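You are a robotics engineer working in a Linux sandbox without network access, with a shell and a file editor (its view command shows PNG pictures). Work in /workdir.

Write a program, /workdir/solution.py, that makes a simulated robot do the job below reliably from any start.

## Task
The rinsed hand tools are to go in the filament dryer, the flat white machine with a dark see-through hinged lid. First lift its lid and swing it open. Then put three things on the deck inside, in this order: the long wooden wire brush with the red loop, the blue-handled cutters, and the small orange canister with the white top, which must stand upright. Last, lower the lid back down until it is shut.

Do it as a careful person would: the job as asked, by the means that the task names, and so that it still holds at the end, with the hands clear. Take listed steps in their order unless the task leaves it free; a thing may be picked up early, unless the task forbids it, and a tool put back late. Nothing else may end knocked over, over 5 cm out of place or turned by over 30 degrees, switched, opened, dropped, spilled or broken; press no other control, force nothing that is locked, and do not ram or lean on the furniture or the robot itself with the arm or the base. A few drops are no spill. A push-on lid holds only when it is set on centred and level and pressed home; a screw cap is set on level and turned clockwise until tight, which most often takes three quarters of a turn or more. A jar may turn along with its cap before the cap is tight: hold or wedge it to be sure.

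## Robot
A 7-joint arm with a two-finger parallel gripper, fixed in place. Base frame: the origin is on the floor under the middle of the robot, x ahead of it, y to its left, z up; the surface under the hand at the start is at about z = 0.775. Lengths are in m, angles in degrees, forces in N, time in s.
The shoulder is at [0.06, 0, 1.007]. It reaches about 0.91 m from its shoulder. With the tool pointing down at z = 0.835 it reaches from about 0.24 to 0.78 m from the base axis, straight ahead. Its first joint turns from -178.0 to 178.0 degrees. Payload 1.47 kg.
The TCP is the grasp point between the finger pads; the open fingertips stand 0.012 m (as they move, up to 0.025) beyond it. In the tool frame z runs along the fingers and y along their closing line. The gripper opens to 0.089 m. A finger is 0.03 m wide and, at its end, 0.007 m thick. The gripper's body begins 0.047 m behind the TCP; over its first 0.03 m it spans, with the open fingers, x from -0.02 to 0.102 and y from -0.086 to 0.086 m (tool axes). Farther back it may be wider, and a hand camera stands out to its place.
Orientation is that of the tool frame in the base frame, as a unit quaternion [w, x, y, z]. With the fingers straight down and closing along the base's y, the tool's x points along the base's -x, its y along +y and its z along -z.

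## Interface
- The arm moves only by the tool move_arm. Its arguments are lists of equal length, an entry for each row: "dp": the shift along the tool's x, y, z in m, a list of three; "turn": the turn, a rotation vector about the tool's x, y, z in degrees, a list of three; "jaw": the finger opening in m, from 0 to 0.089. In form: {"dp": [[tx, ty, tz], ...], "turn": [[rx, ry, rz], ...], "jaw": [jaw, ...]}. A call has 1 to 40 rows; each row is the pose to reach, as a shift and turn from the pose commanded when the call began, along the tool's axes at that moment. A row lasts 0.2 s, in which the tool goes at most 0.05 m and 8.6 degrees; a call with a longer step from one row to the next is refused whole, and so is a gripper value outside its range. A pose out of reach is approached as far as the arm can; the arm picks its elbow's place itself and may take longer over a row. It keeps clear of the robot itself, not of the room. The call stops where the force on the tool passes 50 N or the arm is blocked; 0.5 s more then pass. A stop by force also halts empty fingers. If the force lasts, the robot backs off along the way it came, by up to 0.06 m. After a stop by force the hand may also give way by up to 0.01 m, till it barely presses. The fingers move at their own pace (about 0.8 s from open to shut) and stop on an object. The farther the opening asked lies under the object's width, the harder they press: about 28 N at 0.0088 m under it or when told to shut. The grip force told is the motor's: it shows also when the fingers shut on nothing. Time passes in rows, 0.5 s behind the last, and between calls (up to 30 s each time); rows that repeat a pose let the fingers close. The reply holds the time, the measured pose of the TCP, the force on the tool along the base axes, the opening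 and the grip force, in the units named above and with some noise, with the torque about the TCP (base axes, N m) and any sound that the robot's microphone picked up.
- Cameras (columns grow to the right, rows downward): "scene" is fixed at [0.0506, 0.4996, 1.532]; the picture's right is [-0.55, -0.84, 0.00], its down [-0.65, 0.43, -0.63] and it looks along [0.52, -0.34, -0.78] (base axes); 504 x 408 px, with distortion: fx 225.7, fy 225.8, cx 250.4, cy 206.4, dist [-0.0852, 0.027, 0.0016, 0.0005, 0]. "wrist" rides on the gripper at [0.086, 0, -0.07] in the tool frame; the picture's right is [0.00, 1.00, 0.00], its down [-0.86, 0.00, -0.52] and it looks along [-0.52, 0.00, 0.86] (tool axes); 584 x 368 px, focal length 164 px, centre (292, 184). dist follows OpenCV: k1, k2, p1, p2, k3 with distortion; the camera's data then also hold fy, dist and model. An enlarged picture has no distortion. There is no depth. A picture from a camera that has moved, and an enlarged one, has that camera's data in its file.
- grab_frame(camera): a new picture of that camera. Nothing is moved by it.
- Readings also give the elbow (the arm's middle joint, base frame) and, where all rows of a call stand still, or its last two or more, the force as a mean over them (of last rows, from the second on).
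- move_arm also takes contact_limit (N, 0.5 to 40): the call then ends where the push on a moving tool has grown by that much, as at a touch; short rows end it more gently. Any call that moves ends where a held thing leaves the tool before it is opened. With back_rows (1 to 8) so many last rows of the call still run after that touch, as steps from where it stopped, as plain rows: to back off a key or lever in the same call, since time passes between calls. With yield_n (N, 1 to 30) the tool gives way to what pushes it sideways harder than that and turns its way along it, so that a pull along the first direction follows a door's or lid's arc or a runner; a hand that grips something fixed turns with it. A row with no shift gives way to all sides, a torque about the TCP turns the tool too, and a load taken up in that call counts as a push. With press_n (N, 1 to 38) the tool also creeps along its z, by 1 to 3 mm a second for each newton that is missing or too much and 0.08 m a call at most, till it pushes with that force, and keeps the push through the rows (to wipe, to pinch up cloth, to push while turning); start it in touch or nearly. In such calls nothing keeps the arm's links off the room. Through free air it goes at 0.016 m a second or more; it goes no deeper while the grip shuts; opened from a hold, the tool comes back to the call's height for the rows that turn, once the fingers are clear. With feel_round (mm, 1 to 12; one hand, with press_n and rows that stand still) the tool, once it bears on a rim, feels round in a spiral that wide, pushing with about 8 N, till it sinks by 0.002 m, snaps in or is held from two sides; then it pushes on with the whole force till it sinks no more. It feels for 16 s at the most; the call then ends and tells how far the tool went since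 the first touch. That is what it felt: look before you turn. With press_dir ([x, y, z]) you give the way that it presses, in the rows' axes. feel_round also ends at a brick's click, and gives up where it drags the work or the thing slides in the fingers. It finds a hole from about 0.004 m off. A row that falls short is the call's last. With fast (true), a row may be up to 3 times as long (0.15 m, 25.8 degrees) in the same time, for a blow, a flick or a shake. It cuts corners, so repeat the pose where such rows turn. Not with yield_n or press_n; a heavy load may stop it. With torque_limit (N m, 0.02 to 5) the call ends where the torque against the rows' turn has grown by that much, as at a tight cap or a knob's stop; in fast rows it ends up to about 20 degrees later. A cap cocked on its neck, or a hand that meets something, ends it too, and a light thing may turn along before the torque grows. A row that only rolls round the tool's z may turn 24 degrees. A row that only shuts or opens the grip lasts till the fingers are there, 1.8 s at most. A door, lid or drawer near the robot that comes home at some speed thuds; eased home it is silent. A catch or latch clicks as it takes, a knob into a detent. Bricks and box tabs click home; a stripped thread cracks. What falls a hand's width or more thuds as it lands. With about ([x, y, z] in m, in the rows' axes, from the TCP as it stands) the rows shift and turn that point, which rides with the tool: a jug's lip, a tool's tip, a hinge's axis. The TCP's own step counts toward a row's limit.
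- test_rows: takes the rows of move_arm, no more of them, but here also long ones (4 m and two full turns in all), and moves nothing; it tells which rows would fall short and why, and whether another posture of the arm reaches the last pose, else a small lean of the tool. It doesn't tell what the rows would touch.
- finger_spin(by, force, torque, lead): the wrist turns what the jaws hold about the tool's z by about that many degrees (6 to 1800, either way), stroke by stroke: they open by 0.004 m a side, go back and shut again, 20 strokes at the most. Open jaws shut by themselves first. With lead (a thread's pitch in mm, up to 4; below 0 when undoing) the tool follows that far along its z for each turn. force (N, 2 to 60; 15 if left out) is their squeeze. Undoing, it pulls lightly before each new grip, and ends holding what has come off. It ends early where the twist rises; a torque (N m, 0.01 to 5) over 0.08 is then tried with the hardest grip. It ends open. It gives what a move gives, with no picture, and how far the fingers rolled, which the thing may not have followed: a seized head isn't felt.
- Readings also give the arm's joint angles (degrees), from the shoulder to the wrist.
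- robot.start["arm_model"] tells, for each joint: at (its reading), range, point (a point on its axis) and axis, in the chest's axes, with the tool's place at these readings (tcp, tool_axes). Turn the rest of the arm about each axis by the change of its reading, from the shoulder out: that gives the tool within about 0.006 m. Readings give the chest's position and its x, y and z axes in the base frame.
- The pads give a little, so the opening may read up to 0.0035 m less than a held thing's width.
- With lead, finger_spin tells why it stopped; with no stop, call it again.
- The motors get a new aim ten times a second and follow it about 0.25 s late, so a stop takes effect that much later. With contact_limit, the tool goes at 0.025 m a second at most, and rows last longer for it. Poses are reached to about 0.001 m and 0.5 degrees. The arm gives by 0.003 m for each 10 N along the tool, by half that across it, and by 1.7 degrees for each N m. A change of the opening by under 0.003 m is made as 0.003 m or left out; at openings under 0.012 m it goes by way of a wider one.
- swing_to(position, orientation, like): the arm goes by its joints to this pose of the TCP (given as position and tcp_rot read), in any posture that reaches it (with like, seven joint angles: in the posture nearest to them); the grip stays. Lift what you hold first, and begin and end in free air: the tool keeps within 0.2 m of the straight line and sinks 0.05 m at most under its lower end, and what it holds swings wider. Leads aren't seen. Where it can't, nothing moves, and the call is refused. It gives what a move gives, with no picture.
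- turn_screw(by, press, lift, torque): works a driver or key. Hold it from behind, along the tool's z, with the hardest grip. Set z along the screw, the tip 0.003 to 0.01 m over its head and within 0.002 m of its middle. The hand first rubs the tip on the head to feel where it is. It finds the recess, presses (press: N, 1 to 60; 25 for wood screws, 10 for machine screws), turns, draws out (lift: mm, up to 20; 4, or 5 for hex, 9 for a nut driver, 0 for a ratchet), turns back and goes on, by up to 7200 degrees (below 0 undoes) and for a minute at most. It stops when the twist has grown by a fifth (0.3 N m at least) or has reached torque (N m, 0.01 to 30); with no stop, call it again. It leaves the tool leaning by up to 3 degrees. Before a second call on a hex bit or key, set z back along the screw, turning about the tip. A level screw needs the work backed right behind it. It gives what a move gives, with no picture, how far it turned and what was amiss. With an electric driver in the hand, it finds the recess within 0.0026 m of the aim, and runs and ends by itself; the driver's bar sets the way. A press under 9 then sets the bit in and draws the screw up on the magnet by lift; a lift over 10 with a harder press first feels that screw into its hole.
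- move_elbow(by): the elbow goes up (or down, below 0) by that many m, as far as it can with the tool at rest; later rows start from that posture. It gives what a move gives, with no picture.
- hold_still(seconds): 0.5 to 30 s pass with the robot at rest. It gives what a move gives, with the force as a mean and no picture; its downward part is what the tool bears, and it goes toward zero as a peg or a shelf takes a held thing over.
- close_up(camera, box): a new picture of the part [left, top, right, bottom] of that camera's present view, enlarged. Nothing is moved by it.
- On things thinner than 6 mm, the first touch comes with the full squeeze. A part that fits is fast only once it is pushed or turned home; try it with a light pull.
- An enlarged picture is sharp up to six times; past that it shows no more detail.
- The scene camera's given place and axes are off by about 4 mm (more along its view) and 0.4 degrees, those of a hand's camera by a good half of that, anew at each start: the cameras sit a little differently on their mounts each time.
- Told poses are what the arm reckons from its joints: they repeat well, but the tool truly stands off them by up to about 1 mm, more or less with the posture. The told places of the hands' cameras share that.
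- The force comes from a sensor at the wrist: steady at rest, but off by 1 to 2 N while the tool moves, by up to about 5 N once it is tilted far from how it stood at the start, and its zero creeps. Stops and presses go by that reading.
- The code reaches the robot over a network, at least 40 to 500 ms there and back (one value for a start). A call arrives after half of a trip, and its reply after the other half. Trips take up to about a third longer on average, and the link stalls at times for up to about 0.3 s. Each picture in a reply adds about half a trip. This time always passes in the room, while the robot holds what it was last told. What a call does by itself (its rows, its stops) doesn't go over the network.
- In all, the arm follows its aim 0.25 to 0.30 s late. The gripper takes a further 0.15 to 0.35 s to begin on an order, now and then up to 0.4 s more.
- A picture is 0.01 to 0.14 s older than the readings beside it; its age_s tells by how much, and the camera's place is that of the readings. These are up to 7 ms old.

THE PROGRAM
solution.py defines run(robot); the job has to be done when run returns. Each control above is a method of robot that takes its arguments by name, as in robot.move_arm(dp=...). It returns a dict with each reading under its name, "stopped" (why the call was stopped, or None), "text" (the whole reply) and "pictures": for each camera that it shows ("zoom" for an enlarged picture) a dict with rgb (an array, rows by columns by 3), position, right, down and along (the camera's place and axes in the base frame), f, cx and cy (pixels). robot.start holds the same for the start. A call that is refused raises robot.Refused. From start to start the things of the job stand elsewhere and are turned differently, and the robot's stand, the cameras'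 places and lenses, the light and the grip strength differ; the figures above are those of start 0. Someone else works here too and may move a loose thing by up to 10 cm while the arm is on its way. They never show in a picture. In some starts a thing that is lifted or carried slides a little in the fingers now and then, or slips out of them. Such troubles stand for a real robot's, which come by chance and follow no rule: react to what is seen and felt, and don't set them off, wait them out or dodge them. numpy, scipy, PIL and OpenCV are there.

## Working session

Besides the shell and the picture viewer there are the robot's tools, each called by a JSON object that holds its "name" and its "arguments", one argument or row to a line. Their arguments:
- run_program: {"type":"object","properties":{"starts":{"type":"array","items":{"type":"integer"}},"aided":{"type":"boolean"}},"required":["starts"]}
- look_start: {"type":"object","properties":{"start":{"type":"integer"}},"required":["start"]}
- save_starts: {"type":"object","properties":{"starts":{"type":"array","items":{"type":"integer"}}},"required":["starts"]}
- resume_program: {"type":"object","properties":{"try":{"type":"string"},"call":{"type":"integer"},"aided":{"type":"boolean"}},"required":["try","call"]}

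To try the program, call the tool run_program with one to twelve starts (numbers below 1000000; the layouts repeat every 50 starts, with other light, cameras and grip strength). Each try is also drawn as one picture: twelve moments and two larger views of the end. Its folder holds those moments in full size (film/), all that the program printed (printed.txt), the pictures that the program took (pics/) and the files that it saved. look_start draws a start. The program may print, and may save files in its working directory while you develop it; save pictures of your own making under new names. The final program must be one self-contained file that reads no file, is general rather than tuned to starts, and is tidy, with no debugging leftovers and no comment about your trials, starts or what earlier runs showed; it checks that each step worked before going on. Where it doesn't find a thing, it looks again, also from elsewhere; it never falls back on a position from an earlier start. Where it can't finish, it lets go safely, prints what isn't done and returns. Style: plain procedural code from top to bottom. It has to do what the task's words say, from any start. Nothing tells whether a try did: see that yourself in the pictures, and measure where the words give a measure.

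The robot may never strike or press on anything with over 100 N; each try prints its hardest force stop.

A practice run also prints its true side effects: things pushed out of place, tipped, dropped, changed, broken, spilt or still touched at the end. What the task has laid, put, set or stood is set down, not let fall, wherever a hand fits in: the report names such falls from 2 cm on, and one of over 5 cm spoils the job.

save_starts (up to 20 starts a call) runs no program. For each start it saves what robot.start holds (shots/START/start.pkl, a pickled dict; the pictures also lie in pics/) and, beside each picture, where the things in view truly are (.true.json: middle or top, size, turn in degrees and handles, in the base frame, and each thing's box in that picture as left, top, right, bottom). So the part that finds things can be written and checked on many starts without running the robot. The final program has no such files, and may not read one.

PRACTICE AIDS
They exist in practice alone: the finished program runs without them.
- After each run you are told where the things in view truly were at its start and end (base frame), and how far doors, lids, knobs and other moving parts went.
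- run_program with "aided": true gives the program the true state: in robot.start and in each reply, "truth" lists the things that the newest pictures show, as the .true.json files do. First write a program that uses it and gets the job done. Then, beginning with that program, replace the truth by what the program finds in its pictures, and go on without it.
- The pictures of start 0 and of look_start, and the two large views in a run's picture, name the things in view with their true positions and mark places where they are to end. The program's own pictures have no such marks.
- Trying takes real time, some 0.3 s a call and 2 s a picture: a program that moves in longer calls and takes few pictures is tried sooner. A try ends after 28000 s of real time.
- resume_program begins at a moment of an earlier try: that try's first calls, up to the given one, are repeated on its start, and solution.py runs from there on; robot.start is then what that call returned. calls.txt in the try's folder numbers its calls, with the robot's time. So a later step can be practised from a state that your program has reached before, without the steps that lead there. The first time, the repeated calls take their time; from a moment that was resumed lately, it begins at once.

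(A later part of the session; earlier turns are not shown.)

{"name": "run_program", "arguments": {
  "starts": [16,17,18,19,20,21,22,23,24,25,26,27],
  "aided": true
}}

```text
start 16: the program ran to its end; ended at 238 s after 114 calls; force stops 0; side effects: none; picture: runs/015_start16/film.png
truly, at the start (base frame, m): filament dryer lid middle [0.47, -0.14, 0.888], turned to -0.0 degrees (shut 0.0, open 100.0); brass brush middle [0.673, 0.344, 0.788], turned 0.0 degrees; flush cutters middle [0.629, 0.135, 0.78], turned -15.0 degrees; spent desiccant canister middle [0.845, 0.079, 0.801], turned 128.0 degrees; isopropyl bottle cap middle [0.343, 0.262, 0.928], turned 91.0 degrees; isopropyl bottle middle [0.343, 0.262, 0.854], turned 91.0 degrees
truly, at the end (base frame, m): filament dryer lid middle [0.47, -0.14, 0.888], turned to -0.0 degrees (shut 0.0, open 100.0); filament dryer middle [0.485, -0.14, 0.808], turned 90.0 degrees; filament dryer heat dial middle [0.623, -0.175, 0.824], turned to 0.0 degrees (shut 0.0, open 120.0); filament dryer power switch middle [0.63, -0.234, 0.822], turned to -0.0 degrees (shut 0.0, open 44.0); filament dryer plug middle [0.29, -0.04, 0.83], turned -6.0 degrees; untrimmed phone stand middle [0.72, -0.22, 0.815], turned 90.0 degrees; filament dryer cord middle [0.29, -0.187, 0.79]
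truly, parts that move: filament dryer lid turns from 0 (shut) to 100 (open) degrees: -0 at the start, -0 to 89.3 on the way, -0 at the end; flush cutters handle turns from 0 (shut) to 19 (open) degrees: -0 at the start, -0 to -0 on the way, -0 at the end; winder take up turntable turns from 0 (shut) to 360 (open) degrees: -0 at the start, -0 to -0 on the way, -0 at the end; spool winder crank turns from 0 (shut) to 360 (open) degrees: -0 at the start, -0 to -0 on the way, -0 at the end; filament dryer heat dial turns from 0 (shut) to 120 (open) degrees: 0 at the start, 0 to 0 on the way, 0 at the end; filament dryer power switch turns from 0 (shut) to 44 (open) degrees: -0 at the start, -0 to -0 on the way, -0 at the end; winder supply turntable turns from 0 (shut) to 360 (open) degrees: 0 at the start, 0 to 0 on the way, 0 at the end; filament dryer start button slides from 0 (shut) to 4 (open) mm: -0 at the start, -0 to -0 on the way, -0 at the end
Done: the three things are in the dryer and its lid is shut.

start 17: the program ran to its end; ended at 298 s after 119 calls; force stops 0; side effects: none; picture: runs/015_start17/film.png
truly, at the start (base frame, m): filament dryer lid middle [0.466, 0.268, 0.888], turned to -0.0 degrees (shut 0.0, open 100.0); brass brush middle [0.269, 0.755, 0.788], turned 45.0 degrees; flush cutters middle [0.42, 0.566, 0.78], turned -13.0 degrees; spent desiccant canister middle [0.22, 0.532, 0.801], turned 57.0 degrees; isopropyl bottle cap middle [0.093, 0.463, 0.928], turned 136.0 degrees; isopropyl bottle middle [0.093, 0.463, 0.854], turned 136.0 degrees
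truly, at the end (base frame, m): filament dryer lid middle [0.466, 0.269, 0.888], turned to -0.0 degrees (shut 0.0, open 100.0); filament dryer middle [0.477, 0.279, 0.808], turned 135.0 degrees; filament dryer start button middle [0.502, 0.443, 0.819], slid to -0.0 (shut 0.0, open 0.004); filament dryer heat dial middle [0.6, 0.352, 0.824], turned to 0.0 degrees (shut 0.0, open 120.0); filament dryer power switch middle [0.646, 0.315, 0.822], turned to -0.0 degrees (shut 0.0, open 44.0); filament dryer plug middle [0.269, 0.212, 0.83], turned 39.0 degrees; untrimmed phone stand middle [0.7, 0.389, 0.815], turned 135.0 degrees; filament dryer cord middle [0.372, 0.108, 0.79]; isopropyl bottle cap middle [0.093, 0.463, 0.928], turned 136.0 degrees
truly, parts that move: filament dryer lid turns from 0 (shut) to 100 (open) degrees: -0 at the start, -0 to 86.9 on the way, -0 at the end; filament dryer start button slides from 0 (shut) to 4 (open) mm: -0 at the start, -0 to -0 on the way, -0 at the end; filament dryer heat dial turns from 0 (shut) to 120 (open) degrees: 0 at the start, 0 to 0 on the way, 0 at the end; flush cutters handle turns from 0 (shut) to 19 (open) degrees: -0 at the start, -0 to -0 on the way, -0 at the end; winder take up turntable turns from 0 (shut) to 360 (open) degrees: -0 at the start, -0 to -0 on the way, -0 at the end; spool winder crank turns from 0 (shut) to 360 (open) degrees: -0 at the start, -0 to -0 on the way, -0 at the end; filament dryer power switch turns from 0 (shut) to 44 (open) degrees: -0 at the start, -0 to -0 on the way, -0 at the end
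Done: the three things are in the dryer and its lid is shut.

start 18: the program ran to its end; ended at 254 s after 109 calls; force stops 0; side effects: none; picture: runs/015_start18/film.png
truly, at the start (base frame, m): filament dryer lid middle [0.502, 0.233, 0.888], turned to -0.0 degrees (shut 0.0, open 100.0); brass brush middle [0.304, 0.719, 0.788], turned 45.0 degrees; flush cutters middle [0.269, 0.393, 0.78], turned 148.0 degrees; spent desiccant canister middle [0.372, 0.57, 0.801], turned -107.0 degrees; isopropyl bottle cap middle [0.128, 0.428, 0.928], turned 136.0 degrees; filament dryer plug middle [0.304, 0.177, 0.83], turned 39.0 degrees
truly, at the end (base frame, m): filament dryer lid middle [0.502, 0.233, 0.888], turned to -0.0 degrees (shut 0.0, open 100.0); filament dryer middle [0.512, 0.244, 0.808], turned 135.0 degrees; filament dryer heat dial middle [0.635, 0.316, 0.824], turned to 0.0 degrees (shut 0.0, open 120.0); filament dryer power switch middle [0.682, 0.28, 0.822], turned to -0.0 degrees (shut 0.0, open 44.0); empty spool middle [0.66, -0.024, 0.836], turned 55.0 degrees; filament dryer cord middle [0.408, 0.073, 0.79]; filament dryer plug middle [0.304, 0.177, 0.83], turned 39.0 degrees; untrimmed phone stand middle [0.735, 0.353, 0.815], turned 135.0 degrees; winder take up turntable middle [0.66, -0.024, 0.8], turned to -0.0 degrees (shut 0.0, open 360.0); purple filament spool middle [0.841, 0.198, 0.808], turned 45.0 degrees; spool winder crank middle [0.872, 0.023, 0.894], turned to -0.0 degrees (shut 0.0, open 360.0)
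truly, parts that move: filament dryer lid turns from 0 (shut) to 100 (open) degrees: -0 at the start, -0 to 89.2 on the way, -0 at the end; flush cutters handle turns from 0 (shut) to 19 (open) degrees: -0 at the start, -0 to -0 on the way, -0 at the end; filament dryer heat dial turns from 0 (shut) to 120 (open) degrees: 0 at the start, 0 to 0 on the way, 0 at the end; winder take up turntable turns from 0 (shut) to 360 (open) degrees: -0 at the start, -0 to -0 on the way, -0 at the end; filament dryer power switch turns from 0 (shut) to 44 (open) degrees: -0 at the start, -0 to -0 on the way, -0 at the end; filament dryer start button slides from 0 (shut) to 4 (open) mm: -0 at the start, -0 to -0 on the way, -0 at the end; spool winder crank turns from 0 (shut) to 360 (open) degrees: -0 at the start, -0 to -0 on the way, -0 at the end
Done: the three things are in the dryer and its lid is shut.

start 19: the program ran to its end; ended at 234 s after 111 calls; force stops 0; side effects: none; picture: runs/015_start19/film.png
truly, at the start (base frame, m): filament dryer lid middle [0.47, -0.14, 0.888], turned to -0.0 degrees (shut 0.0, open 100.0); brass brush middle [0.673, 0.344, 0.788], turned 0.0 degrees; flush cutters middle [0.389, 0.126, 0.78], turned -114.0 degrees; spent desiccant canister middle [0.799, 0.057, 0.801], turned 71.0 degrees
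truly, at the end (base frame, m): filament dryer lid middle [0.47, -0.14, 0.888], turned to -0.0 degrees (shut 0.0, open 100.0); filament dryer middle [0.485, -0.14, 0.808], turned 90.0 degrees; filament dryer heat dial middle [0.623, -0.176, 0.824], turned to 0.0 degrees (shut 0.0, open 120.0); filament dryer power switch middle [0.63, -0.234, 0.822], turned to -0.0 degrees (shut 0.0, open 44.0); filament dryer plug middle [0.29, -0.04, 0.83], turned -6.0 degrees; untrimmed phone stand middle [0.72, -0.22, 0.815], turned 90.0 degrees; filament dryer cord middle [0.29, -0.187, 0.79]; empty spool middle [0.4, -0.434, 0.836], turned 10.0 degrees
truly, parts that move: filament dryer lid turns from 0 (shut) to 100 (open) degrees: -0 at the start, -0 to 89.4 on the way, -0 at the end; filament dryer heat dial turns from 0 (shut) to 120 (open) degrees: 0 at the start, 0 to 0 on the way, 0 at the end; filament dryer power switch turns from 0 (shut) to 44 (open) degrees: -0 at the start, -0 to -0 on the way, -0 at the end; winder take up turntable turns from 0 (shut) to 360 (open) degrees: -0 at the start, -0 to -0 on the way, -0 at the end; spool winder crank turns from 0 (shut) to 360 (open) degrees: -0 at the start, -0 to -0 on the way, -0 at the end; flush cutters handle turns from 0 (shut) to 19 (open) degrees: -0 at the start, -0 to -0 on the way, -0 at the end; filament dryer start button slides from 0 (shut) to 4 (open) mm: -0 at the start, -0 to -0 on the way, -0 at the end; winder supply turntable turns from 0 (shut) to 360 (open) degrees: 0 at the start, 0 to 0 on the way, 0 at the end
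Done: the three things are in the dryer and its lid is shut.

start 20: the program ran to its end; ended at 242 s after 125 calls; force stops 0; side effects: brass brush tipped; picture: runs/015_start20/film.png
truly, at the start (base frame, m): filament dryer lid middle [0.47, -0.14, 0.888], turned to -0.0 degrees (shut 0.0, open 100.0); brass brush middle [0.673, 0.344, 0.788], turned 0.0 degrees; flush cutters middle [0.45, 0.138, 0.78], turned -121.0 degrees; spent desiccant canister middle [0.6, 0.221, 0.801], turned 58.0 degrees
truly, at the end (base frame, m): filament dryer lid middle [0.47, -0.14, 0.888], turned to -0.0 degrees (shut 0.0, open 100.0); filament dryer middle [0.484, -0.14, 0.808], turned 90.0 degrees; filament dryer heat dial middle [0.623, -0.175, 0.824], turned to 0.0 degrees (shut 0.0, open 120.0); filament dryer power switch middle [0.63, -0.234, 0.822], turned to -0.0 degrees (shut 0.0, open 44.0); empty spool middle [0.4, -0.434, 0.836], turned 10.0 degrees; filament dryer plug middle [0.29, -0.04, 0.83], turned -6.0 degrees; filament dryer cord middle [0.29, -0.187, 0.79]; untrimmed phone stand middle [0.72, -0.22, 0.815], turned 90.0 degrees; winder take up turntable middle [0.4, -0.434, 0.8], turned to -0.0 degrees (shut 0.0, open 360.0); purple filament spool middle [0.685, -0.405, 0.808], turned 0.0 degrees; spool winder crank middle [0.583, -0.55, 0.894], turned to -0.0 degrees (shut 0.0, open 360.0)
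truly, parts that move: filament dryer lid turns from 0 (shut) to 100 (open) degrees: -0 at the start, -0 to 85.4 on the way, -0 at the end; filament dryer heat dial turns from 0 (shut) to 120 (open) degrees: 0 at the start, 0 to 0 on the way, 0 at the end; filament dryer power switch turns from 0 (shut) to 44 (open) degrees: -0 at the start, -0 to -0 on the way, -0 at the end; winder take up turntable turns from 0 (shut) to 360 (open) degrees: -0 at the start, -0 to -0 on the way, -0 at the end; spool winder crank turns from 0 (shut) to 360 (open) degrees: -0 at the start, -0 to -0 on the way, -0 at the end; flush cutters handle turns from 0 (shut) to 19 (open) degrees: -0 at the start, -0 to -0 on the way, -0 at the end; filament dryer start button slides from 0 (shut) to 4 (open) mm: -0 at the start, -0 to -0 on the way, -0 at the end
Done: the three things are in the dryer and its lid is shut.

start 21: the program ran to its end; ended at 270 s after 140 calls; force stops 0; side effects: brass brush tipped; picture: runs/015_start21/film.png
truly, at the start (base frame, m): filament dryer lid middle [0.502, 0.233, 0.888], turned to -0.0 degrees (shut 0.0, open 100.0); brass brush middle [0.304, 0.719, 0.788], turned 45.0 degrees; flush cutters middle [0.414, 0.458, 0.78], turned -100.0 degrees; spent desiccant canister middle [0.56, 0.66, 0.801], turned 29.0 degrees; filament dryer plug middle [0.304, 0.177, 0.83], turned 39.0 degrees; isopropyl bottle cap middle [0.128, 0.428, 0.928], turned 136.0 degrees; filament dryer middle [0.512, 0.243, 0.808], turned 135.0 degrees
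truly, at the end (base frame, m): filament dryer lid middle [0.502, 0.233, 0.888], turned to -0.0 degrees (shut 0.0, open 100.0); filament dryer middle [0.512, 0.244, 0.808], turned 135.0 degrees; filament dryer start button middle [0.538, 0.408, 0.819], slid to -0.0 (shut 0.0, open 0.004); filament dryer heat dial middle [0.635, 0.316, 0.824], turned to 0.0 degrees (shut 0.0, open 120.0); filament dryer power switch middle [0.682, 0.279, 0.822], turned to -0.0 degrees (shut 0.0, open 44.0); filament dryer plug middle [0.304, 0.177, 0.83], turned 39.0 degrees; untrimmed phone stand middle [0.735, 0.353, 0.815], turned 135.0 degrees; filament dryer cord middle [0.408, 0.073, 0.79]; isopropyl bottle cap middle [0.128, 0.428, 0.928], turned 136.0 degrees
truly, parts that move: filament dryer lid turns from 0 (shut) to 100 (open) degrees: -0 at the start, -0 to 87.1 on the way, -0 at the end; winder take up turntable turns from 0 (shut) to 360 (open) degrees: -0 at the start, -0 to -0 on the way, -0 at the end; spool winder crank turns from 0 (shut) to 360 (open) degrees: -0 at the start, -0 to -0 on the way, -0 at the end; filament dryer heat dial turns from 0 (shut) to 120 (open) degrees: 0 at the start, 0 to 0 on the way, 0 at the end; filament dryer power switch turns from 0 (shut) to 44 (open) degrees: -0 at the start, -0 to -0 on the way, -0 at the end; flush cutters handle turns from 0 (shut) to 19 (open) degrees: -0 at the start, -0 to -0 on the way, -0 at the end; filament dryer start button slides from 0 (shut) to 4 (open) mm: -0 at the start, -0 to -0 on the way, -0 at the end; winder supply turntable turns from 0 (shut) to 360 (open) degrees: 0 at the start, 0 to 0 on the way, 0 at the end
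Done: the three things are in the dryer and its lid is shut.

start 22: the program ran to its end; ended at 147 s after 75 calls; force stops 0; side effects: brass brush tipped; picture: runs/015_start22/film.png
truly, at the start (base frame, m): filament dryer lid middle [0.47, -0.09, 0.888], turned to -0.0 degrees (shut 0.0, open 100.0); brass brush middle [0.673, 0.394, 0.788], turned 0.0 degrees; flush cutters middle [0.631, 0.174, 0.78], turned -115.0 degrees; spent desiccant canister middle [0.836, 0.122, 0.801], turned 36.0 degrees; isopropyl bottle cap middle [0.343, 0.312, 0.928], turned 91.0 degrees; isopropyl bottle middle [0.343, 0.312, 0.854], turned 91.0 degrees
truly, at the end (base frame, m): filament dryer lid middle [0.284, -0.089, 0.972], turned to 87.1 degrees (shut 0.0, open 100.0); brass brush middle [0.607, -0.027, 0.833], turned 90.0 degrees; filament dryer deck top [0.466, -0.09, 0.829], turned 90.0 degrees; flush cutters middle [0.631, 0.174, 0.78], turned -115.0 degrees; spent desiccant canister middle [0.836, 0.122, 0.801], turned 36.0 degrees; spool winder crank middle [0.583, -0.5, 0.894], turned to -0.0 degrees (shut 0.0, open 360.0); empty spool middle [0.4, -0.384, 0.836], turned 10.0 degrees; purple filament spool middle [0.685, -0.355, 0.808], turned 0.0 degrees; filament dryer power switch middle [0.631, -0.184, 0.821], turned to -0.0 degrees (shut 0.0, open 44.0); winder take up turntable middle [0.4, -0.384, 0.8], turned to -0.0 degrees (shut 0.0, open 360.0); filament dryer heat dial middle [0.624, -0.126, 0.823], turned to 0.0 degrees (shut 0.0, open 120.0); stringy test tower middle [0.58, -0.58, 0.814], turned 90.0 degrees; cordless heat gun middle [0.72, -0.573, 0.878], turned -180.0 degrees; untrimmed phone stand middle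 [0.72, -0.17, 0.815], turned 90.0 degrees; filament dryer middle [0.486, -0.09, 0.81], turned 90.0 degrees; winder supply turntable middle [0.4, -0.616, 0.8], turned to 0.0 degrees (shut 0.0, open 360.0)
truly, parts that move: filament dryer lid turns from 0 (shut) to 100 (open) degrees: -0 at the start, -0 to 87.3 on the way, 87.1 at the end; winder take up turntable turns from 0 (shut) to 360 (open) degrees: -0 at the start, -0 to -0 on the way, -0 at the end; spool winder crank turns from 0 (shut) to 360 (open) degrees: -0 at the start, -0 to -0 on the way, -0 at the end; filament dryer heat dial turns from 0 (shut) to 120 (open) degrees: 0 at the start, 0 to 0 on the way, 0 at the end; filament dryer power switch turns from 0 (shut) to 44 (open) degrees: -0 at the start, -0 to -0 on the way, -0 at the end; flush cutters handle turns from 0 (shut) to 19 (open) degrees: -0 at the start, -0 to -0 on the way, -0 at the end; filament dryer start button slides from 0 (shut) to 4 (open) mm: -0 at the start, -0 to -0 on the way, -0 at the end; winder supply turntable turns from 0 (shut) to 360 (open) degrees: 0 at the start, 0 to 0 on the way, 0 at the end
Not done: the brush could not be found

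start 23: the program ran to its end; ended at 224 s after 108 calls; force stops 0; side effects: none; picture: runs/015_start23/film.png
truly, at the start (base frame, m): filament dryer lid middle [0.47, -0.14, 0.888], turned to -0.0 degrees (shut 0.0, open 100.0); brass brush middle [0.673, 0.344, 0.788], turned 0.0 degrees; flush cutters middle [0.704, 0.077, 0.78], turned -114.0 degrees; spent desiccant canister middle [0.845, 0.187, 0.801], turned -152.0 degrees; isopropyl bottle cap middle [0.343, 0.262, 0.928], turned 91.0 degrees; filament dryer plug middle [0.29, -0.04, 0.83], turned -6.0 degrees
truly, at the end (base frame, m): filament dryer lid middle [0.47, -0.14, 0.888], turned to -0.0 degrees (shut 0.0, open 100.0); filament dryer middle [0.485, -0.14, 0.808], turned 90.0 degrees; filament dryer heat dial middle [0.623, -0.175, 0.824], turned to 0.0 degrees (shut 0.0, open 120.0); filament dryer power switch middle [0.63, -0.234, 0.822], turned to -0.0 degrees (shut 0.0, open 44.0); filament dryer plug middle [0.29, -0.04, 0.83], turned -6.0 degrees; untrimmed phone stand middle [0.72, -0.22, 0.815], turned 90.0 degrees; filament dryer cord middle [0.29, -0.187, 0.79]; empty spool middle [0.4, -0.434, 0.836], turned 10.0 degrees
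truly, parts that move: filament dryer lid turns from 0 (shut) to 100 (open) degrees: -0 at the start, -0 to 87.1 on the way, -0 at the end; flush cutters handle turns from 0 (shut) to 19 (open) degrees: -0 at the start, -0 to -0 on the way, -0 at the end; filament dryer heat dial turns from 0 (shut) to 120 (open) degrees: 0 at the start, 0 to 0 on the way, 0 at the end; filament dryer power switch turns from 0 (shut) to 44 (open) degrees: -0 at the start, -0 to -0 on the way, -0 at the end; winder take up turntable turns from 0 (shut) to 360 (open) degrees: -0 at the start, -0 to -0 on the way, -0 at the end; spool winder crank turns from 0 (shut) to 360 (open) degrees: -0 at the start, -0 to -0 on the way, -0 at the end; filament dryer start button slides from 0 (shut) to 4 (open) mm: -0 at the start, -0 to -0 on the way, -0 at the end
Done: the three things are in the dryer and its lid is shut.

start 24: the program ran to its end; ended at 225 s after 109 calls; force stops 0; side effects: none; picture: runs/015_start24/film.png
truly, at the start (base frame, m): filament dryer lid middle [0.42, -0.24, 0.888], turned to -0.0 degrees (shut 0.0, open 100.0); brass brush middle [0.623, 0.244, 0.788], turned 0.0 degrees; flush cutters middle [0.422, 0.037, 0.78], turned 61.0 degrees; spent desiccant canister middle [0.79, -0.025, 0.801], turned -42.0 degrees; isopropyl bottle cap middle [0.293, 0.162, 0.928], turned 91.0 degrees
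truly, at the end (base frame, m): filament dryer lid middle [0.42, -0.24, 0.888], turned to -0.0 degrees (shut 0.0, open 100.0); filament dryer middle [0.435, -0.24, 0.808], turned 90.0 degrees; filament dryer heat dial middle [0.573, -0.275, 0.824], turned to 0.0 degrees (shut 0.0, open 120.0); filament dryer power switch middle [0.58, -0.334, 0.822], turned to -0.0 degrees (shut 0.0, open 44.0); filament dryer plug middle [0.24, -0.14, 0.83], turned -6.0 degrees; untrimmed phone stand middle [0.67, -0.32, 0.815], turned 90.0 degrees; filament dryer cord middle [0.24, -0.287, 0.79]; empty spool middle [0.35, -0.534, 0.836], turned 10.0 degrees
truly, parts that move: filament dryer lid turns from 0 (shut) to 100 (open) degrees: -0 at the start, -0 to 89.1 on the way, -0 at the end; filament dryer heat dial turns from 0 (shut) to 120 (open) degrees: 0 at the start, 0 to 0 on the way, 0 at the end; flush cutters handle turns from 0 (shut) to 19 (open) degrees: -0 at the start, -0 to -0 on the way, -0 at the end; filament dryer power switch turns from 0 (shut) to 44 (open) degrees: -0 at the start, -0 to -0 on the way, -0 at the end; winder take up turntable turns from 0 (shut) to 360 (open) degrees: -0 at the start, -0 to -0 on the way, -0 at the end; spool winder crank turns from 0 (shut) to 360 (open) degrees: -0 at the start, -0 to -0 on the way, -0 at the end; filament dryer start button slides from 0 (shut) to 4 (open) mm: -0 at the start, -0 to -0 on the way, -0 at the end; winder supply turntable turns from 0 (shut) to 360 (open) degrees: 0 at the start, 0 to 0 on the way, 0 at the end
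Done: the three things are in the dryer and its lid is shut.

start 25: the program ran to its end; ended at 227 s after 108 calls; force stops 0; side effects: none; picture: runs/015_start25/film.png
truly, at the start (base frame, m): filament dryer lid middle [0.42, -0.24, 0.888], turned to -0.0 degrees (shut 0.0, open 100.0); brass brush middle [0.623, 0.244, 0.788], turned 0.0 degrees; flush cutters middle [0.542, 0.076, 0.78], turned -167.0 degrees; spent desiccant canister middle [0.8, 0.008, 0.801], turned 15.0 degrees; isopropyl bottle cap middle [0.293, 0.162, 0.928], turned 91.0 degrees; isopropyl bottle middle [0.293, 0.162, 0.854], turned 91.0 degrees
truly, at the end (base frame, m): filament dryer lid middle [0.42, -0.24, 0.888], turned to -0.0 degrees (shut 0.0, open 100.0); filament dryer middle [0.435, -0.24, 0.808], turned 90.0 degrees; filament dryer heat dial middle [0.573, -0.275, 0.824], turned to 0.0 degrees (shut 0.0, open 120.0); filament dryer power switch middle [0.58, -0.334, 0.822], turned to -0.0 degrees (shut 0.0, open 44.0); filament dryer plug middle [0.24, -0.14, 0.83], turned -6.0 degrees; untrimmed phone stand middle [0.67, -0.32, 0.815], turned 90.0 degrees; filament dryer cord middle [0.24, -0.287, 0.79]; empty spool middle [0.35, -0.534, 0.836], turned 10.0 degrees
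truly, parts that move: filament dryer lid turns from 0 (shut) to 100 (open) degrees: -0 at the start, -0 to 89.2 on the way, -0 at the end; winder take up turntable turns from 0 (shut) to 360 (open) degrees: -0 at the start, -0 to -0 on the way, -0 at the end; spool winder crank turns from 0 (shut) to 360 (open) degrees: -0 at the start, -0 to -0 on the way, -0 at the end; filament dryer heat dial turns from 0 (shut) to 120 (open) degrees: 0 at the start, 0 to 0 on the way, 0 at the end; filament dryer power switch turns from 0 (shut) to 44 (open) degrees: -0 at the start, -0 to -0 on the way, -0 at the end; flush cutters handle turns from 0 (shut) to 19 (open) degrees: -0 at the start, -0 to -0 on the way, -0 at the end; filament dryer start button slides from 0 (shut) to 4 (open) mm: -0 at the start, -0 to -0 on the way, -0 at the end
Done: the three things are in the dryer and its lid is shut.

start 26: the program ran to its end; ended at 218 s after 111 calls; force stops 0; side effects: none; picture: runs/015_start26/film.png
truly, at the start (base frame, m): filament dryer lid middle [0.431, 0.304, 0.888], turned to -0.0 degrees (shut 0.0, open 100.0); brass brush middle [0.233, 0.79, 0.788], turned 45.0 degrees; flush cutters middle [0.273, 0.562, 0.78], turned -99.0 degrees; spent desiccant canister middle [0.438, 0.593, 0.801], turned -74.0 degrees; isopropyl bottle cap middle [0.057, 0.498, 0.928], turned 136.0 degrees; isopropyl bottle middle [0.057, 0.498, 0.854], turned 136.0 degrees
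truly, at the end (base frame, m): filament dryer lid middle [0.431, 0.304, 0.888], turned to -0.0 degrees (shut 0.0, open 100.0); filament dryer heat dial middle [0.565, 0.387, 0.824], turned to 0.0 degrees (shut 0.0, open 120.0); filament dryer middle [0.442, 0.314, 0.808], turned 135.0 degrees; filament dryer power switch middle [0.611, 0.35, 0.822], turned to -0.0 degrees (shut 0.0, open 44.0); filament dryer start button middle [0.467, 0.478, 0.819], slid to -0.0 (shut 0.0, open 0.004); untrimmed phone stand middle [0.665, 0.424, 0.815], turned 135.0 degrees; filament dryer plug middle [0.233, 0.247, 0.83], turned 39.0 degrees; empty spool middle [0.59, 0.047, 0.836], turned 55.0 degrees; filament dryer cord middle [0.337, 0.143, 0.79]; purple filament spool middle [0.771, 0.269, 0.808], turned 45.0 degrees; winder take up turntable middle [0.59, 0.047, 0.8], turned to -0.0 degrees (shut 0.0, open 360.0); spool winder crank middle [0.801, 0.094, 0.894], turned to -0.0 degrees (shut 0.0, open 360.0)
truly, parts that move: filament dryer lid turns from 0 (shut) to 100 (open) degrees: -0 at the start, -0 to 86.7 on the way, -0 at the end; filament dryer start button slides from 0 (shut) to 4 (open) mm: -0 at the start, -0 to -0 on the way, -0 at the end; filament dryer heat dial turns from 0 (shut) to 120 (open) degrees: 0 at the start, 0 to 0 on the way, 0 at the end; winder take up turntable turns from 0 (shut) to 360 (open) degrees: -0 at the start, -0 to -0 on the way, -0 at the end; spool winder crank turns from 0 (shut) to 360 (open) degrees: -0 at the start, -0 to -0 on the way, -0 at the end; filament dryer power switch turns from 0 (shut) to 44 (open) degrees: -0 at the start, -0 to -0 on the way, -0 at the end; flush cutters handle turns from 0 (shut) to 19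 (open) degrees: -0 at the start, -0 to -0 on the way, -0 at the end
Done: the three things are in the dryer and its lid is shut.

start 27: the program ran to its end; ended at 242 s after 113 calls; force stops 0; side effects: none; picture: runs/015_start27/film.png
truly, at the start (base frame, m): filament dryer lid middle [0.537, 0.268, 0.888], turned to -0.0 degrees (shut 0.0, open 100.0); brass brush middle [0.339, 0.755, 0.788], turned 45.0 degrees; flush cutters middle [0.394, 0.439, 0.78], turned -104.0 degrees; spent desiccant canister middle [0.499, 0.713, 0.801], turned 130.0 degrees; isopropyl bottle cap middle [0.163, 0.463, 0.928], turned 136.0 degrees; isopropyl bottle middle [0.163, 0.463, 0.854], turned 136.0 degrees
truly, at the end (base frame, m): filament dryer lid middle [0.537, 0.268, 0.888], turned to -0.0 degrees (shut 0.0, open 100.0); filament dryer middle [0.548, 0.279, 0.808], turned 135.0 degrees; filament dryer start button middle [0.573, 0.443, 0.819], slid to -0.0 (shut 0.0, open 0.004); filament dryer heat dial middle [0.67, 0.352, 0.824], turned to 0.0 degrees (shut 0.0, open 120.0); filament dryer plug middle [0.339, 0.212, 0.83], turned 39.0 degrees; filament dryer power switch middle [0.717, 0.315, 0.822], turned to -0.0 degrees (shut 0.0, open 44.0); filament dryer cord middle [0.443, 0.108, 0.79]; isopropyl bottle cap middle [0.163, 0.463, 0.928], turned 136.0 degrees; untrimmed phone stand middle [0.771, 0.389, 0.815], turned 135.0 degrees
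truly, parts that move: filament dryer lid turns from 0 (shut) to 100 (open) degrees: -0 at the start, -0 to 89.1 on the way, -0 at the end; flush cutters handle turns from 0 (shut) to 19 (open) degrees: -0 at the start, -0 to -0 on the way, -0 at the end; filament dryer start button slides from 0 (shut) to 4 (open) mm: -0 at the start, -0 to -0 on the way, -0 at the end; filament dryer heat dial turns from 0 (shut) to 120 (open) degrees: 0 at the start, 0 to 0 on the way, 0 at the end; filament dryer power switch turns from 0 (shut) to 44 (open) degrees: -0 at the start, -0 to -0 on the way, -0 at the end; winder take up turntable turns from 0 (shut) to 360 (open) degrees: -0 at the start, -0 to -0 on the way, -0 at the end; spool winder crank turns from 0 (shut) to 360 (open) degrees: -0 at the start, -0 to -0 on the way, -0 at the end
Done: the three things are in the dryer and its lid is shut.
```

```bash
cd /workdir && sh lg.sh 015
```

```text
== runs/015_start16 Done: the three things are in the dryer and its lid is shut.
| H | bru 1,180,-10,0,0,0,-20 c0.7 w25 low-2 off3 wall28 | cut 3,0,-20,0,0,0,0 c1.3 w12 low1 off2 wall20 | can 8,180,30,0,0,0,-60 c0.6 w44 low3 off1 wall46 | H lid1.0 lid0.3
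== runs/015_start17 Done: the three things are in the dryer and its lid is shut.
| H | bru 1,0,30,-5,12,0,-60 c1.1 w26 low0 off5 wall36 | cut 0,0,10,0,0,0,0 c1.5 w12 low-1 off2 wall18 | can 2,0,-20,0,0,0,0 c1.3 w43 FAILED#80 z0.8703 left | can 3,0,-20,0,0,0,0 c1.3 w44 low-2 off3 wall20 | H lid1.0 lid0.1
== runs/015_start18 Done: the three things are in the dryer and its lid is shut.
| H | bru 1,0,30,-5,24,0,-40 c1.2 w25 low0 off6 wall35 | cut 3,180,-10,5,0,0,0 c1.6 w12 low-3 off2 wall19 | can 5,180,-10,0,0,0,0 c1.3 w44 low-2 off1 wall33 | H lid1.0 lid0.0
== runs/015_start19 Done: the three things are in the dryer and its lid is shut.
(bru 0.65 tilt5 ERR 101mm -141deg) | H | bru 1,0,20,0,0,0,-20 c0.6 w26 low1 off3 wall33 | cut 3,0,-20,-5,0,0,0 c1.4 w11 low-2 off3 wall17 | can 7,0,-30,0,0,0,-40 c1.3 w44 low1 off1 wall54 | H lid1.0 lid-0.2
== runs/015_start20 Done: the three things are in the dryer and its lid is shut.
| H | bru 1,0,20,0,12,0,-20 c0.7 w25 NOTCARRIED#41 z0.9472 left | bru 0,0,30,-15,0,0,-20 c1.7 w16 low1 off1 wall28 | cut 0,0,10,0,0,0,0 c1.3 w12 low6 off0 wall21 | can 6,180,-20,0,0,0,0 c0.8 | can 6,180,-20,0,0,0,0 c0.8 w43 low-2 off3 wall19 | H lid1.0 lid0.3
== runs/015_start21 Done: the three things are in the dryer and its lid is shut.
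| H | bru 1,0,20,-5,0,0,-40 c0.9 w26 NOTCARRIED#52 z0.9514 left | bru 0,0,30,10,0,0,0 c1.4 w16 low6 off2 wall30 | cut 0,0,10,0,0,0,0 c1.7 w12 low-2 off1 wall20 | can 1,0,50,0,0,0,-40 c1.8 w43 low13 off0 wall54 | H lid1.0 lid0.2
== runs/015_start22 Not done: the brush could not be found
| H | bru 1,0,20,0,12,0,-40 c0.8 w27 NOTCARRIED#54 z0.9451 left
== runs/015_start23 Done: the three things are in the dryer and its lid is shut.
| H | bru 1,0,20,0,12,0,-20 c0.7 w26 low-1 off4 wall34 | cut 3,0,20,0,0,0,0 c1.0 w12 low-2 off1 wall18 | can 8,180,50,0,0,0,-40 c1.4 w44 low0 off3 wall49 | H lid1.0 lid0.1
== runs/015_start24 Done: the three things are in the dryer and its lid is shut.
(bru 0.65 tilt5 ERR 99mm -139deg) | H | bru 1,0,20,0,0,0,0 c0.6 w26 low2 off7 wall33 | cut 3,180,-10,0,0,0,0 c0.8 w11 low10 off2 wall18 | can 1,180,-20,0,0,0,-20 c1.1 w44 low2 off4 wall21 | H lid1.0 lid0.2
== runs/015_start25 Done: the three things are in the dryer and its lid is shut.
| H | bru 1,180,-10,0,12,0,0 c0.7 w25 low-2 off7 wall23 | cut 0,0,-30,0,0,0,0 c1.2 w11 low2 off6 wall26 | can 6,180,20,0,0,0,-20 c0.4 w44 low-1 off0 wall43 | H lid1.0 lid0.2
== runs/015_start26 Done: the three things are in the dryer and its lid is shut.
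| H | bru 1,0,30,-5,0,0,-80 c1.4 w27 low-2 off16 wall14 | cut 0,0,30,5,0,0,-20 c1.7 w12 low-1 off2 wall24 | can 3,180,-20,0,0,0,-60 c0.8 w44 low-3 off5 wall28 | H lid1.0 lid0.5
== runs/015_start27 Done: the three things are in the dryer and its lid is shut.
| H | bru 1,0,30,-10,0,0,-60 c1.5 w14 low-1 off7 wall14 | cut 0,0,30,0,0,0,0 c1.7 w11 low0 off2 wall26 | can 4,0,40,0,0,0,-60 c1.6 w44 low-1 off1 wall34 | H lid1.0 lid0.6
```

```bash
cd /workdir && for s in 20 21 22; do echo == $s; cut -c1-260 runs/015_start$s/log.txt | grep -A16 -m1 "^pick" | grep -v obstacle; done; sed -n '36,44p' runs/015_start20/calls.txt | cut -c1-250
```

```text
== 20
pick brush [  1.   0.  20.   0.  12.   0. -20.] [ 33.3097  41.7242 -20.      76.8257  37.034   61.5498 -88.3028] 0.7375490280667027
shot 6 pick_up #33
   brush 0.90 rest 0 at [ 0.3401  0.4819 -0.044 ] yaw 90 | true [ 0.3413  0.4822 -0.044 ] tilt 5 ERR 1mm -0deg
   now 0.7280049818258051
  76.5 #36 down [0. 0. 0.] | p [0.6696, 0.2858, 0.8035] F [0.1, 0.3, 0.1] w 0.046 q [30, 47, -14, 80, 37, 53, -91] lid 85.3 [0.335, -0.14, 0.831] 
  77.8 #37 gripped | p [0.6687, 0.2861, 0.8035] F [-1.4, 0.4, 0.7] w 0.0258 q [30, 47, -14, 80, 37, 53, -92] lid 85.3 [0.335, -0.14, 0.831] 
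  85.9 #39 lifted | p [0.6693, 0.199, 0.9297] F [-0.3, -0.1, -0.1] w 0.0186 q [32, 36, -23, 76, 23, 70, -85] lid 85.3 [0.335, -0.14, 0.831] 
place 0.00011851889770067159 [ -4.0865   5.7158   0.     116.5069 -18.8689  68.662  126.8805] [ 0.    -0.     0.008]
  90.5 #41 not carried | p [0.6085, -0.0156, 0.9472] F [-0.3, -2.5, 0.2] w 0.0 q [13, 20, -14, 94, -1, 70, 9] lid 85.3 [0.335, -0.14, 0.831] the held thing left the tool; the commanded pose is now the measured o thud
shot 7 overview #46
   brush none | true [ 0.2212  0.1659 -0.05  ] tilt 168
   cutters 0.97 rest 0 at [ 0.1323  0.2983 -0.047 ] yaw -31 | true [ 0.1311  0.2965 -0.047 ] tilt 0 ERR 2mm 0deg
   canister 0.98 rest 0 at [ 0.2696  0.3601 -0.026 ] yaw 0 | true [ 0.271  0.36  -0.026] tilt 0 ERR 1mm 0deg
shot 8 overview #48
== 21
pick brush [  1.   0.  20.  -5.   0.   0. -40.] [ 82.0047  57.6442 -40.      56.8532  54.9417  70.2903 -92.7643] 0.8850823416420486
shot 9 pick_up #43
   brush 0.91 rest 0 at [ 0.3328  0.4849 -0.044 ] yaw 134 | true [ 0.3305  0.4848 -0.044 ] tilt 5 ERR 2mm -1deg
   now 0.8644928928048815
  91.2 #46 down [0. 0. 0.] | p [0.3434, 0.6755, 0.8058] F [0.1, 0.1, -0.1] w 0.046 q [80, 61, -32, 61, 52, 61, -95] lid 87.0 [0.406, 0.139, 0.832] 
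  92.5 #47 gripped | p [0.3429, 0.6752, 0.8056] F [-0.9, -0.8, 0.0] w 0.0265 q [80, 61, -32, 61, 52, 61, -95] lid 87.0 [0.406, 0.139, 0.832] 
  99.3 #49 lifted | p [0.4054, 0.6097, 0.9008] F [-0.4, 0.2, -0.6] w 0.0237 q [77, 49, -37, 67, 50, 70, -100] lid 87.0 [0.406, 0.139, 0.832] 
place 0.0029743582712599245 [ 40.8149  19.4231   0.      97.7912 -18.1849  73.585  125.7725] [0.    0.    0.008]
 106.0 #52 not carried | p [0.5045, 0.3507, 0.9514] F [0.3, -0.5, -0.2] w 0.0 q [51, 20, -12, 94, -4, 67, 49] lid 86.9 [0.406, 0.139, 0.832] the held thing left the tool; the commanded pose is now the measured o thud
shot 10 overview #57
   brush none | true [ 0.2345  0.083  -0.    ] tilt 167
   cutters 0.71 rest 0 at [ 0.2464  0.2398 -0.047 ] yaw -11 | true [ 0.2454  0.2344 -0.047 ] tilt 0 ERR 5mm -1deg
   canister none | true [ 0.4743  0.2624 -0.026 ] tilt 0
shot 11 overview #59
== 22
pick brush [  1.   0.  20.   0.  12.   0. -40.] [ 47.3017  50.7129 -40.      69.3938  53.0898  68.7234 -88.4028] 0.7601185188977007
shot 9 pick_up #45
   brush 0.83 rest 0 at [ 0.3393  0.4794 -0.044 ] yaw 89 | true [ 0.3373  0.4825 -0.044 ] tilt 5 ERR 4mm -1deg
   now 0.7478185188977007
  93.5 #48 down [0. 0. 0.] | p [0.6721, 0.3333, 0.8034] F [0.0, 0.3, -0.2] w 0.0461 q [44, 55, -32, 71, 52, 60, -92] lid 87.2 [0.335, -0.089, 0.832] 
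  95.5 #49 gripped | p [0.6722, 0.3332, 0.8045] F [-0.5, 0.3, 2.4] w 0.0272 q [44, 55, -32, 71, 52, 60, -92] lid 87.2 [0.335, -0.089, 0.832] 
 102.8 #51 lifted | p [0.6708, 0.2456, 0.9307] F [0.0, 0.2, -0.5] w 0.0211 q [46, 45, -43, 69, 38, 76, -87] lid 87.2 [0.335, -0.089, 0.832] 
place 0.000118518897700638 [  2.0975   5.595    0.     116.3384 -17.2391  70.725  132.6548] [0.    0.    0.008]
 109.6 #54 not carried | p [0.5636, -0.0185, 0.9451] F [-0.3, 0.3, 0.2] w 0.0 q [13, 8, -12, 111, -9, 62, 62] lid 87.2 [0.335, -0.089, 0.832] the held thing left the tool; the commanded pose is now the measured o
shot 10 overview #60
   brush none | true [0.2754 0.0574 0.001 ] tilt 147
   cutters 0.93 rest 0 at [ 0.3071  0.2851 -0.047 ] yaw -25 | true [ 0.3082  0.2815 -0.047 ] tilt 0 ERR 4mm -0deg
   canister 0.94 rest 0 at [ 0.4989  0.2133 -0.026 ] yaw 0 | true [ 0.5044  0.2105 -0.026 ] tilt 0 ERR 6mm 0deg
shot 11 overview #62
   brush none | true [0.2754 0.0574 0.001 ] tilt 147
   cutters 0.94 rest 0 at [ 0.3081  0.2845 -0.047 ] yaw -25 | true [ 0.3082  0.2815 -0.047 ] tilt 0 ERR 3mm -0deg
36 77.8 s move_arm
37 83.5 s move_arm
38 85.9 s move_arm
39 89.0 s swing_to
40 90.5 s swing_to
41 91.9 s move_arm
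42 93.5 s move_arm
43 95.3 s move_arm
44 96.4 s swing_to
```

View /workdir/runs/015_start22/film.png

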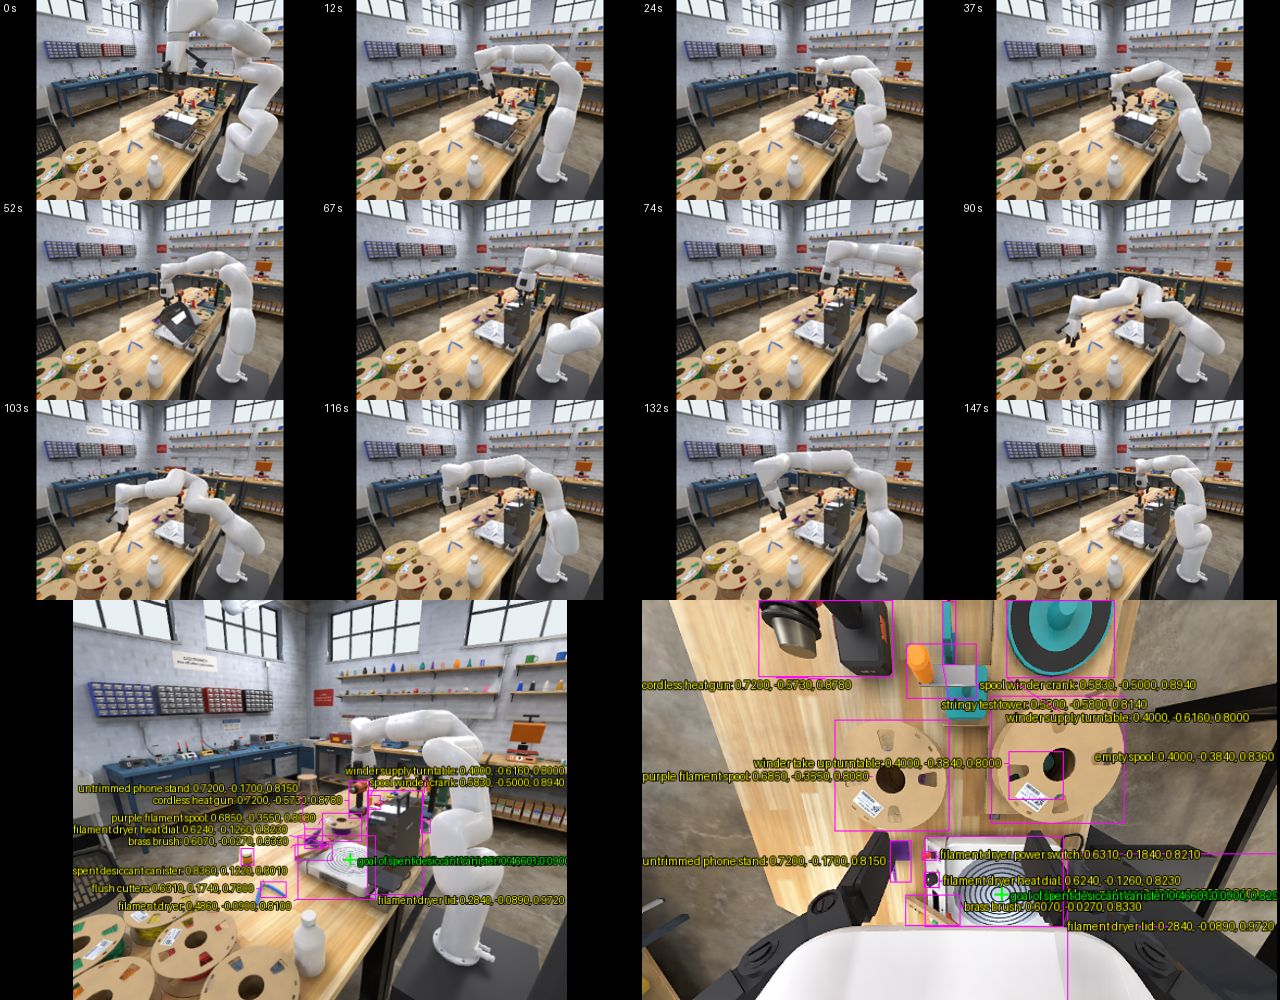

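```bash
cd /workdir && cat dat.py | head -70; cat mk_aided.sh mk_exp.sh; cat x2.py; ls shots/0 shots/0/pics
```

```text
"""access to saved shots"""
import pickle,glob,cv2,numpy as np
from scipy.spatial.transform import Rotation
def shots(pat):
    for d in sorted(glob.glob('runs/'+pat)):
        try: S=pickle.load(open(d+'/shots.pkl','rb'))
        except Exception: continue
        for k,s in enumerate(S):
            if s['cam']=='scene': continue
            s['pic']['rgb']=cv2.imdecode(s['png'],1);s['id']=d[5:]+':'+str(k);yield s
def proj(p,P):
    d=P-np.array(p['position']);z=d@np.array(p['along'])
    return p['cx']+p['f']*(d@np.array(p['right']))/z,p['cy']+p['f']*(d@np.array(p['down']))/z
def ortho(pic,p,R,xr,yr,z,res=.0005):
    x,y=np.meshgrid(np.arange(*xr,res),np.arange(yr[1],yr[0],-res));P=p+np.stack([x,y,0*x+z],-1)@R.T
    u,v=proj(pic,P);return cv2.remap(pic['rgb'],u.astype('f')-.5,v.astype('f')-.5,cv2.INTER_CUBIC)
def ticks(im,xr,yr,res,step=.02):
    im=im.copy()
    for x in np.arange(np.ceil(xr[0]/step),xr[1]/step)*step:
        for y in np.arange(np.ceil(yr[0]/step),yr[1]/step)*step:
            cv2.circle(im,(round((x-xr[0])/res),round((yr[1]-y)/res)),2 if abs(x)+abs(y)<1e-6 else 1,(0,255,0),-1)
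    return im
def mont(ims,n,out):
    H=max(i.shape[0] for i in ims);W=max(i.shape[1] for i in ims)
    ims=[cv2.copyMakeBorder(i,0,H-i.shape[0]+2,0,W-i.shape[1]+2,0) for i in ims];ims+=[ims[0]*0]*(-len(ims)%n)
    cv2.imwrite(out,np.vstack([np.hstack(ims[i:i+n]) for i in range(0,len(ims),n)])[...,::-1])
def label(im,t): cv2.putText(im,t,(2,12),0,.42,(255,255,0),1);return im
def view_of(G,s):
    """G: globals of the solution"""
    from types import SimpleNamespace
    p=s['pic'];A=np.array([p['right'],p['down'],p['along']]).T;M=np.array([[0,1,0],[-.857,0,-.515],[-.515,0,.857]]).T;R=Rotation.from_matrix(A@M.T);x,y,z,w=R.as_quat()
    job=SimpleNamespace(camera_offset=np.zeros(3),reply={'position':np.array(p['position'])-R.as_matrix()@G['CAMERA'],'tcp_rot':[w,x,y,z],'gripper_width':s['jaw']})
    return G['take_in'](job,p)
def paint(v):
    C=dict(red=(255,0,0),orange=(255,140,0),wood=(90,70,30),yellow=(255,255,0),green=(0,255,0),blue=(0,80,255),white=(150,150,150),pale=(90,90,100),dark=(0,0,70))
    return np.clip(sum(v.maps[k][...,None]*np.array(c) for k,c in C.items()),0,255).astype('uint8')
cat src/head.py src/a_kin.py src/a2_looks.py src/b_move.py src/v_match.py src/c_find.py src/d_job.py src/dbg.py > solution.py
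sh mk_aided.sh; cat $1 >> solution.py

def run(robot):
    job = begin(robot); brush, cutters, canister = job.shapes
    def views(at):
        for h, y in ((.38, range(0, 360, 30)), (.27, range(0, 360, 30)), (.17, range(0, 360, 30))):
            if go_and_view(job, np.array(at), h, y): debug_shot(job, 'x'); SHOTS[-1]['tag'] = 'x'
    def get(shape):
        for _ in range(4):
            h = pick_up(job, job.seen.get(shape.name) or search(job, shape))
            if h: return h
    def drop(): set_jaw(job, .07); job.load = np.zeros((0, 4)); job.robot.hold_still(seconds=2); glide(job, [(job.p + .07 * UP, job.R)]); set_jaw(job, JAW_OPEN)
    try:
        survey(job); open_lid(job); D = job.dryer
        h = get(canister); lean = np.degrees(np.arcsin(job.R[2, 0])); R = job.R @ turn(Y, -(lean + 25))
        glide(job, [(job.p, R)]); drop(); views(h.thing.p)
        for shape, at in ((cutters, (.13, .135, .05)), (brush, (.2, .14, .05))):
            h = get(shape); p = D.p + D.R @ at; yaw = yaw_of(D.R) + 90
            opts = [(turn(UP, yaw + k) @ h.R[0], p + turn(UP, yaw + k) @ h.p[0], sw) for k in (0, 180, 25, 205) for sw in (-40, 0, 40)]
            cost, first = rate(job, [stage(np.array([o[1] for o in opts]), np.array([o[0] for o in opts]), room(job), .03)], np.array([o[2] for o in opts]))
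            debug('drop way', travel_to_best(job, cost, first)); drop(); views(p - .05 * UP)
    finally:
        debug_save()
shots/0:
pics
start.pkl

shots/0/pics:
000_scene.json
000_scene.png
000_scene.true.json
000_wrist.json
000_wrist.png
000_wrist.true.json
```

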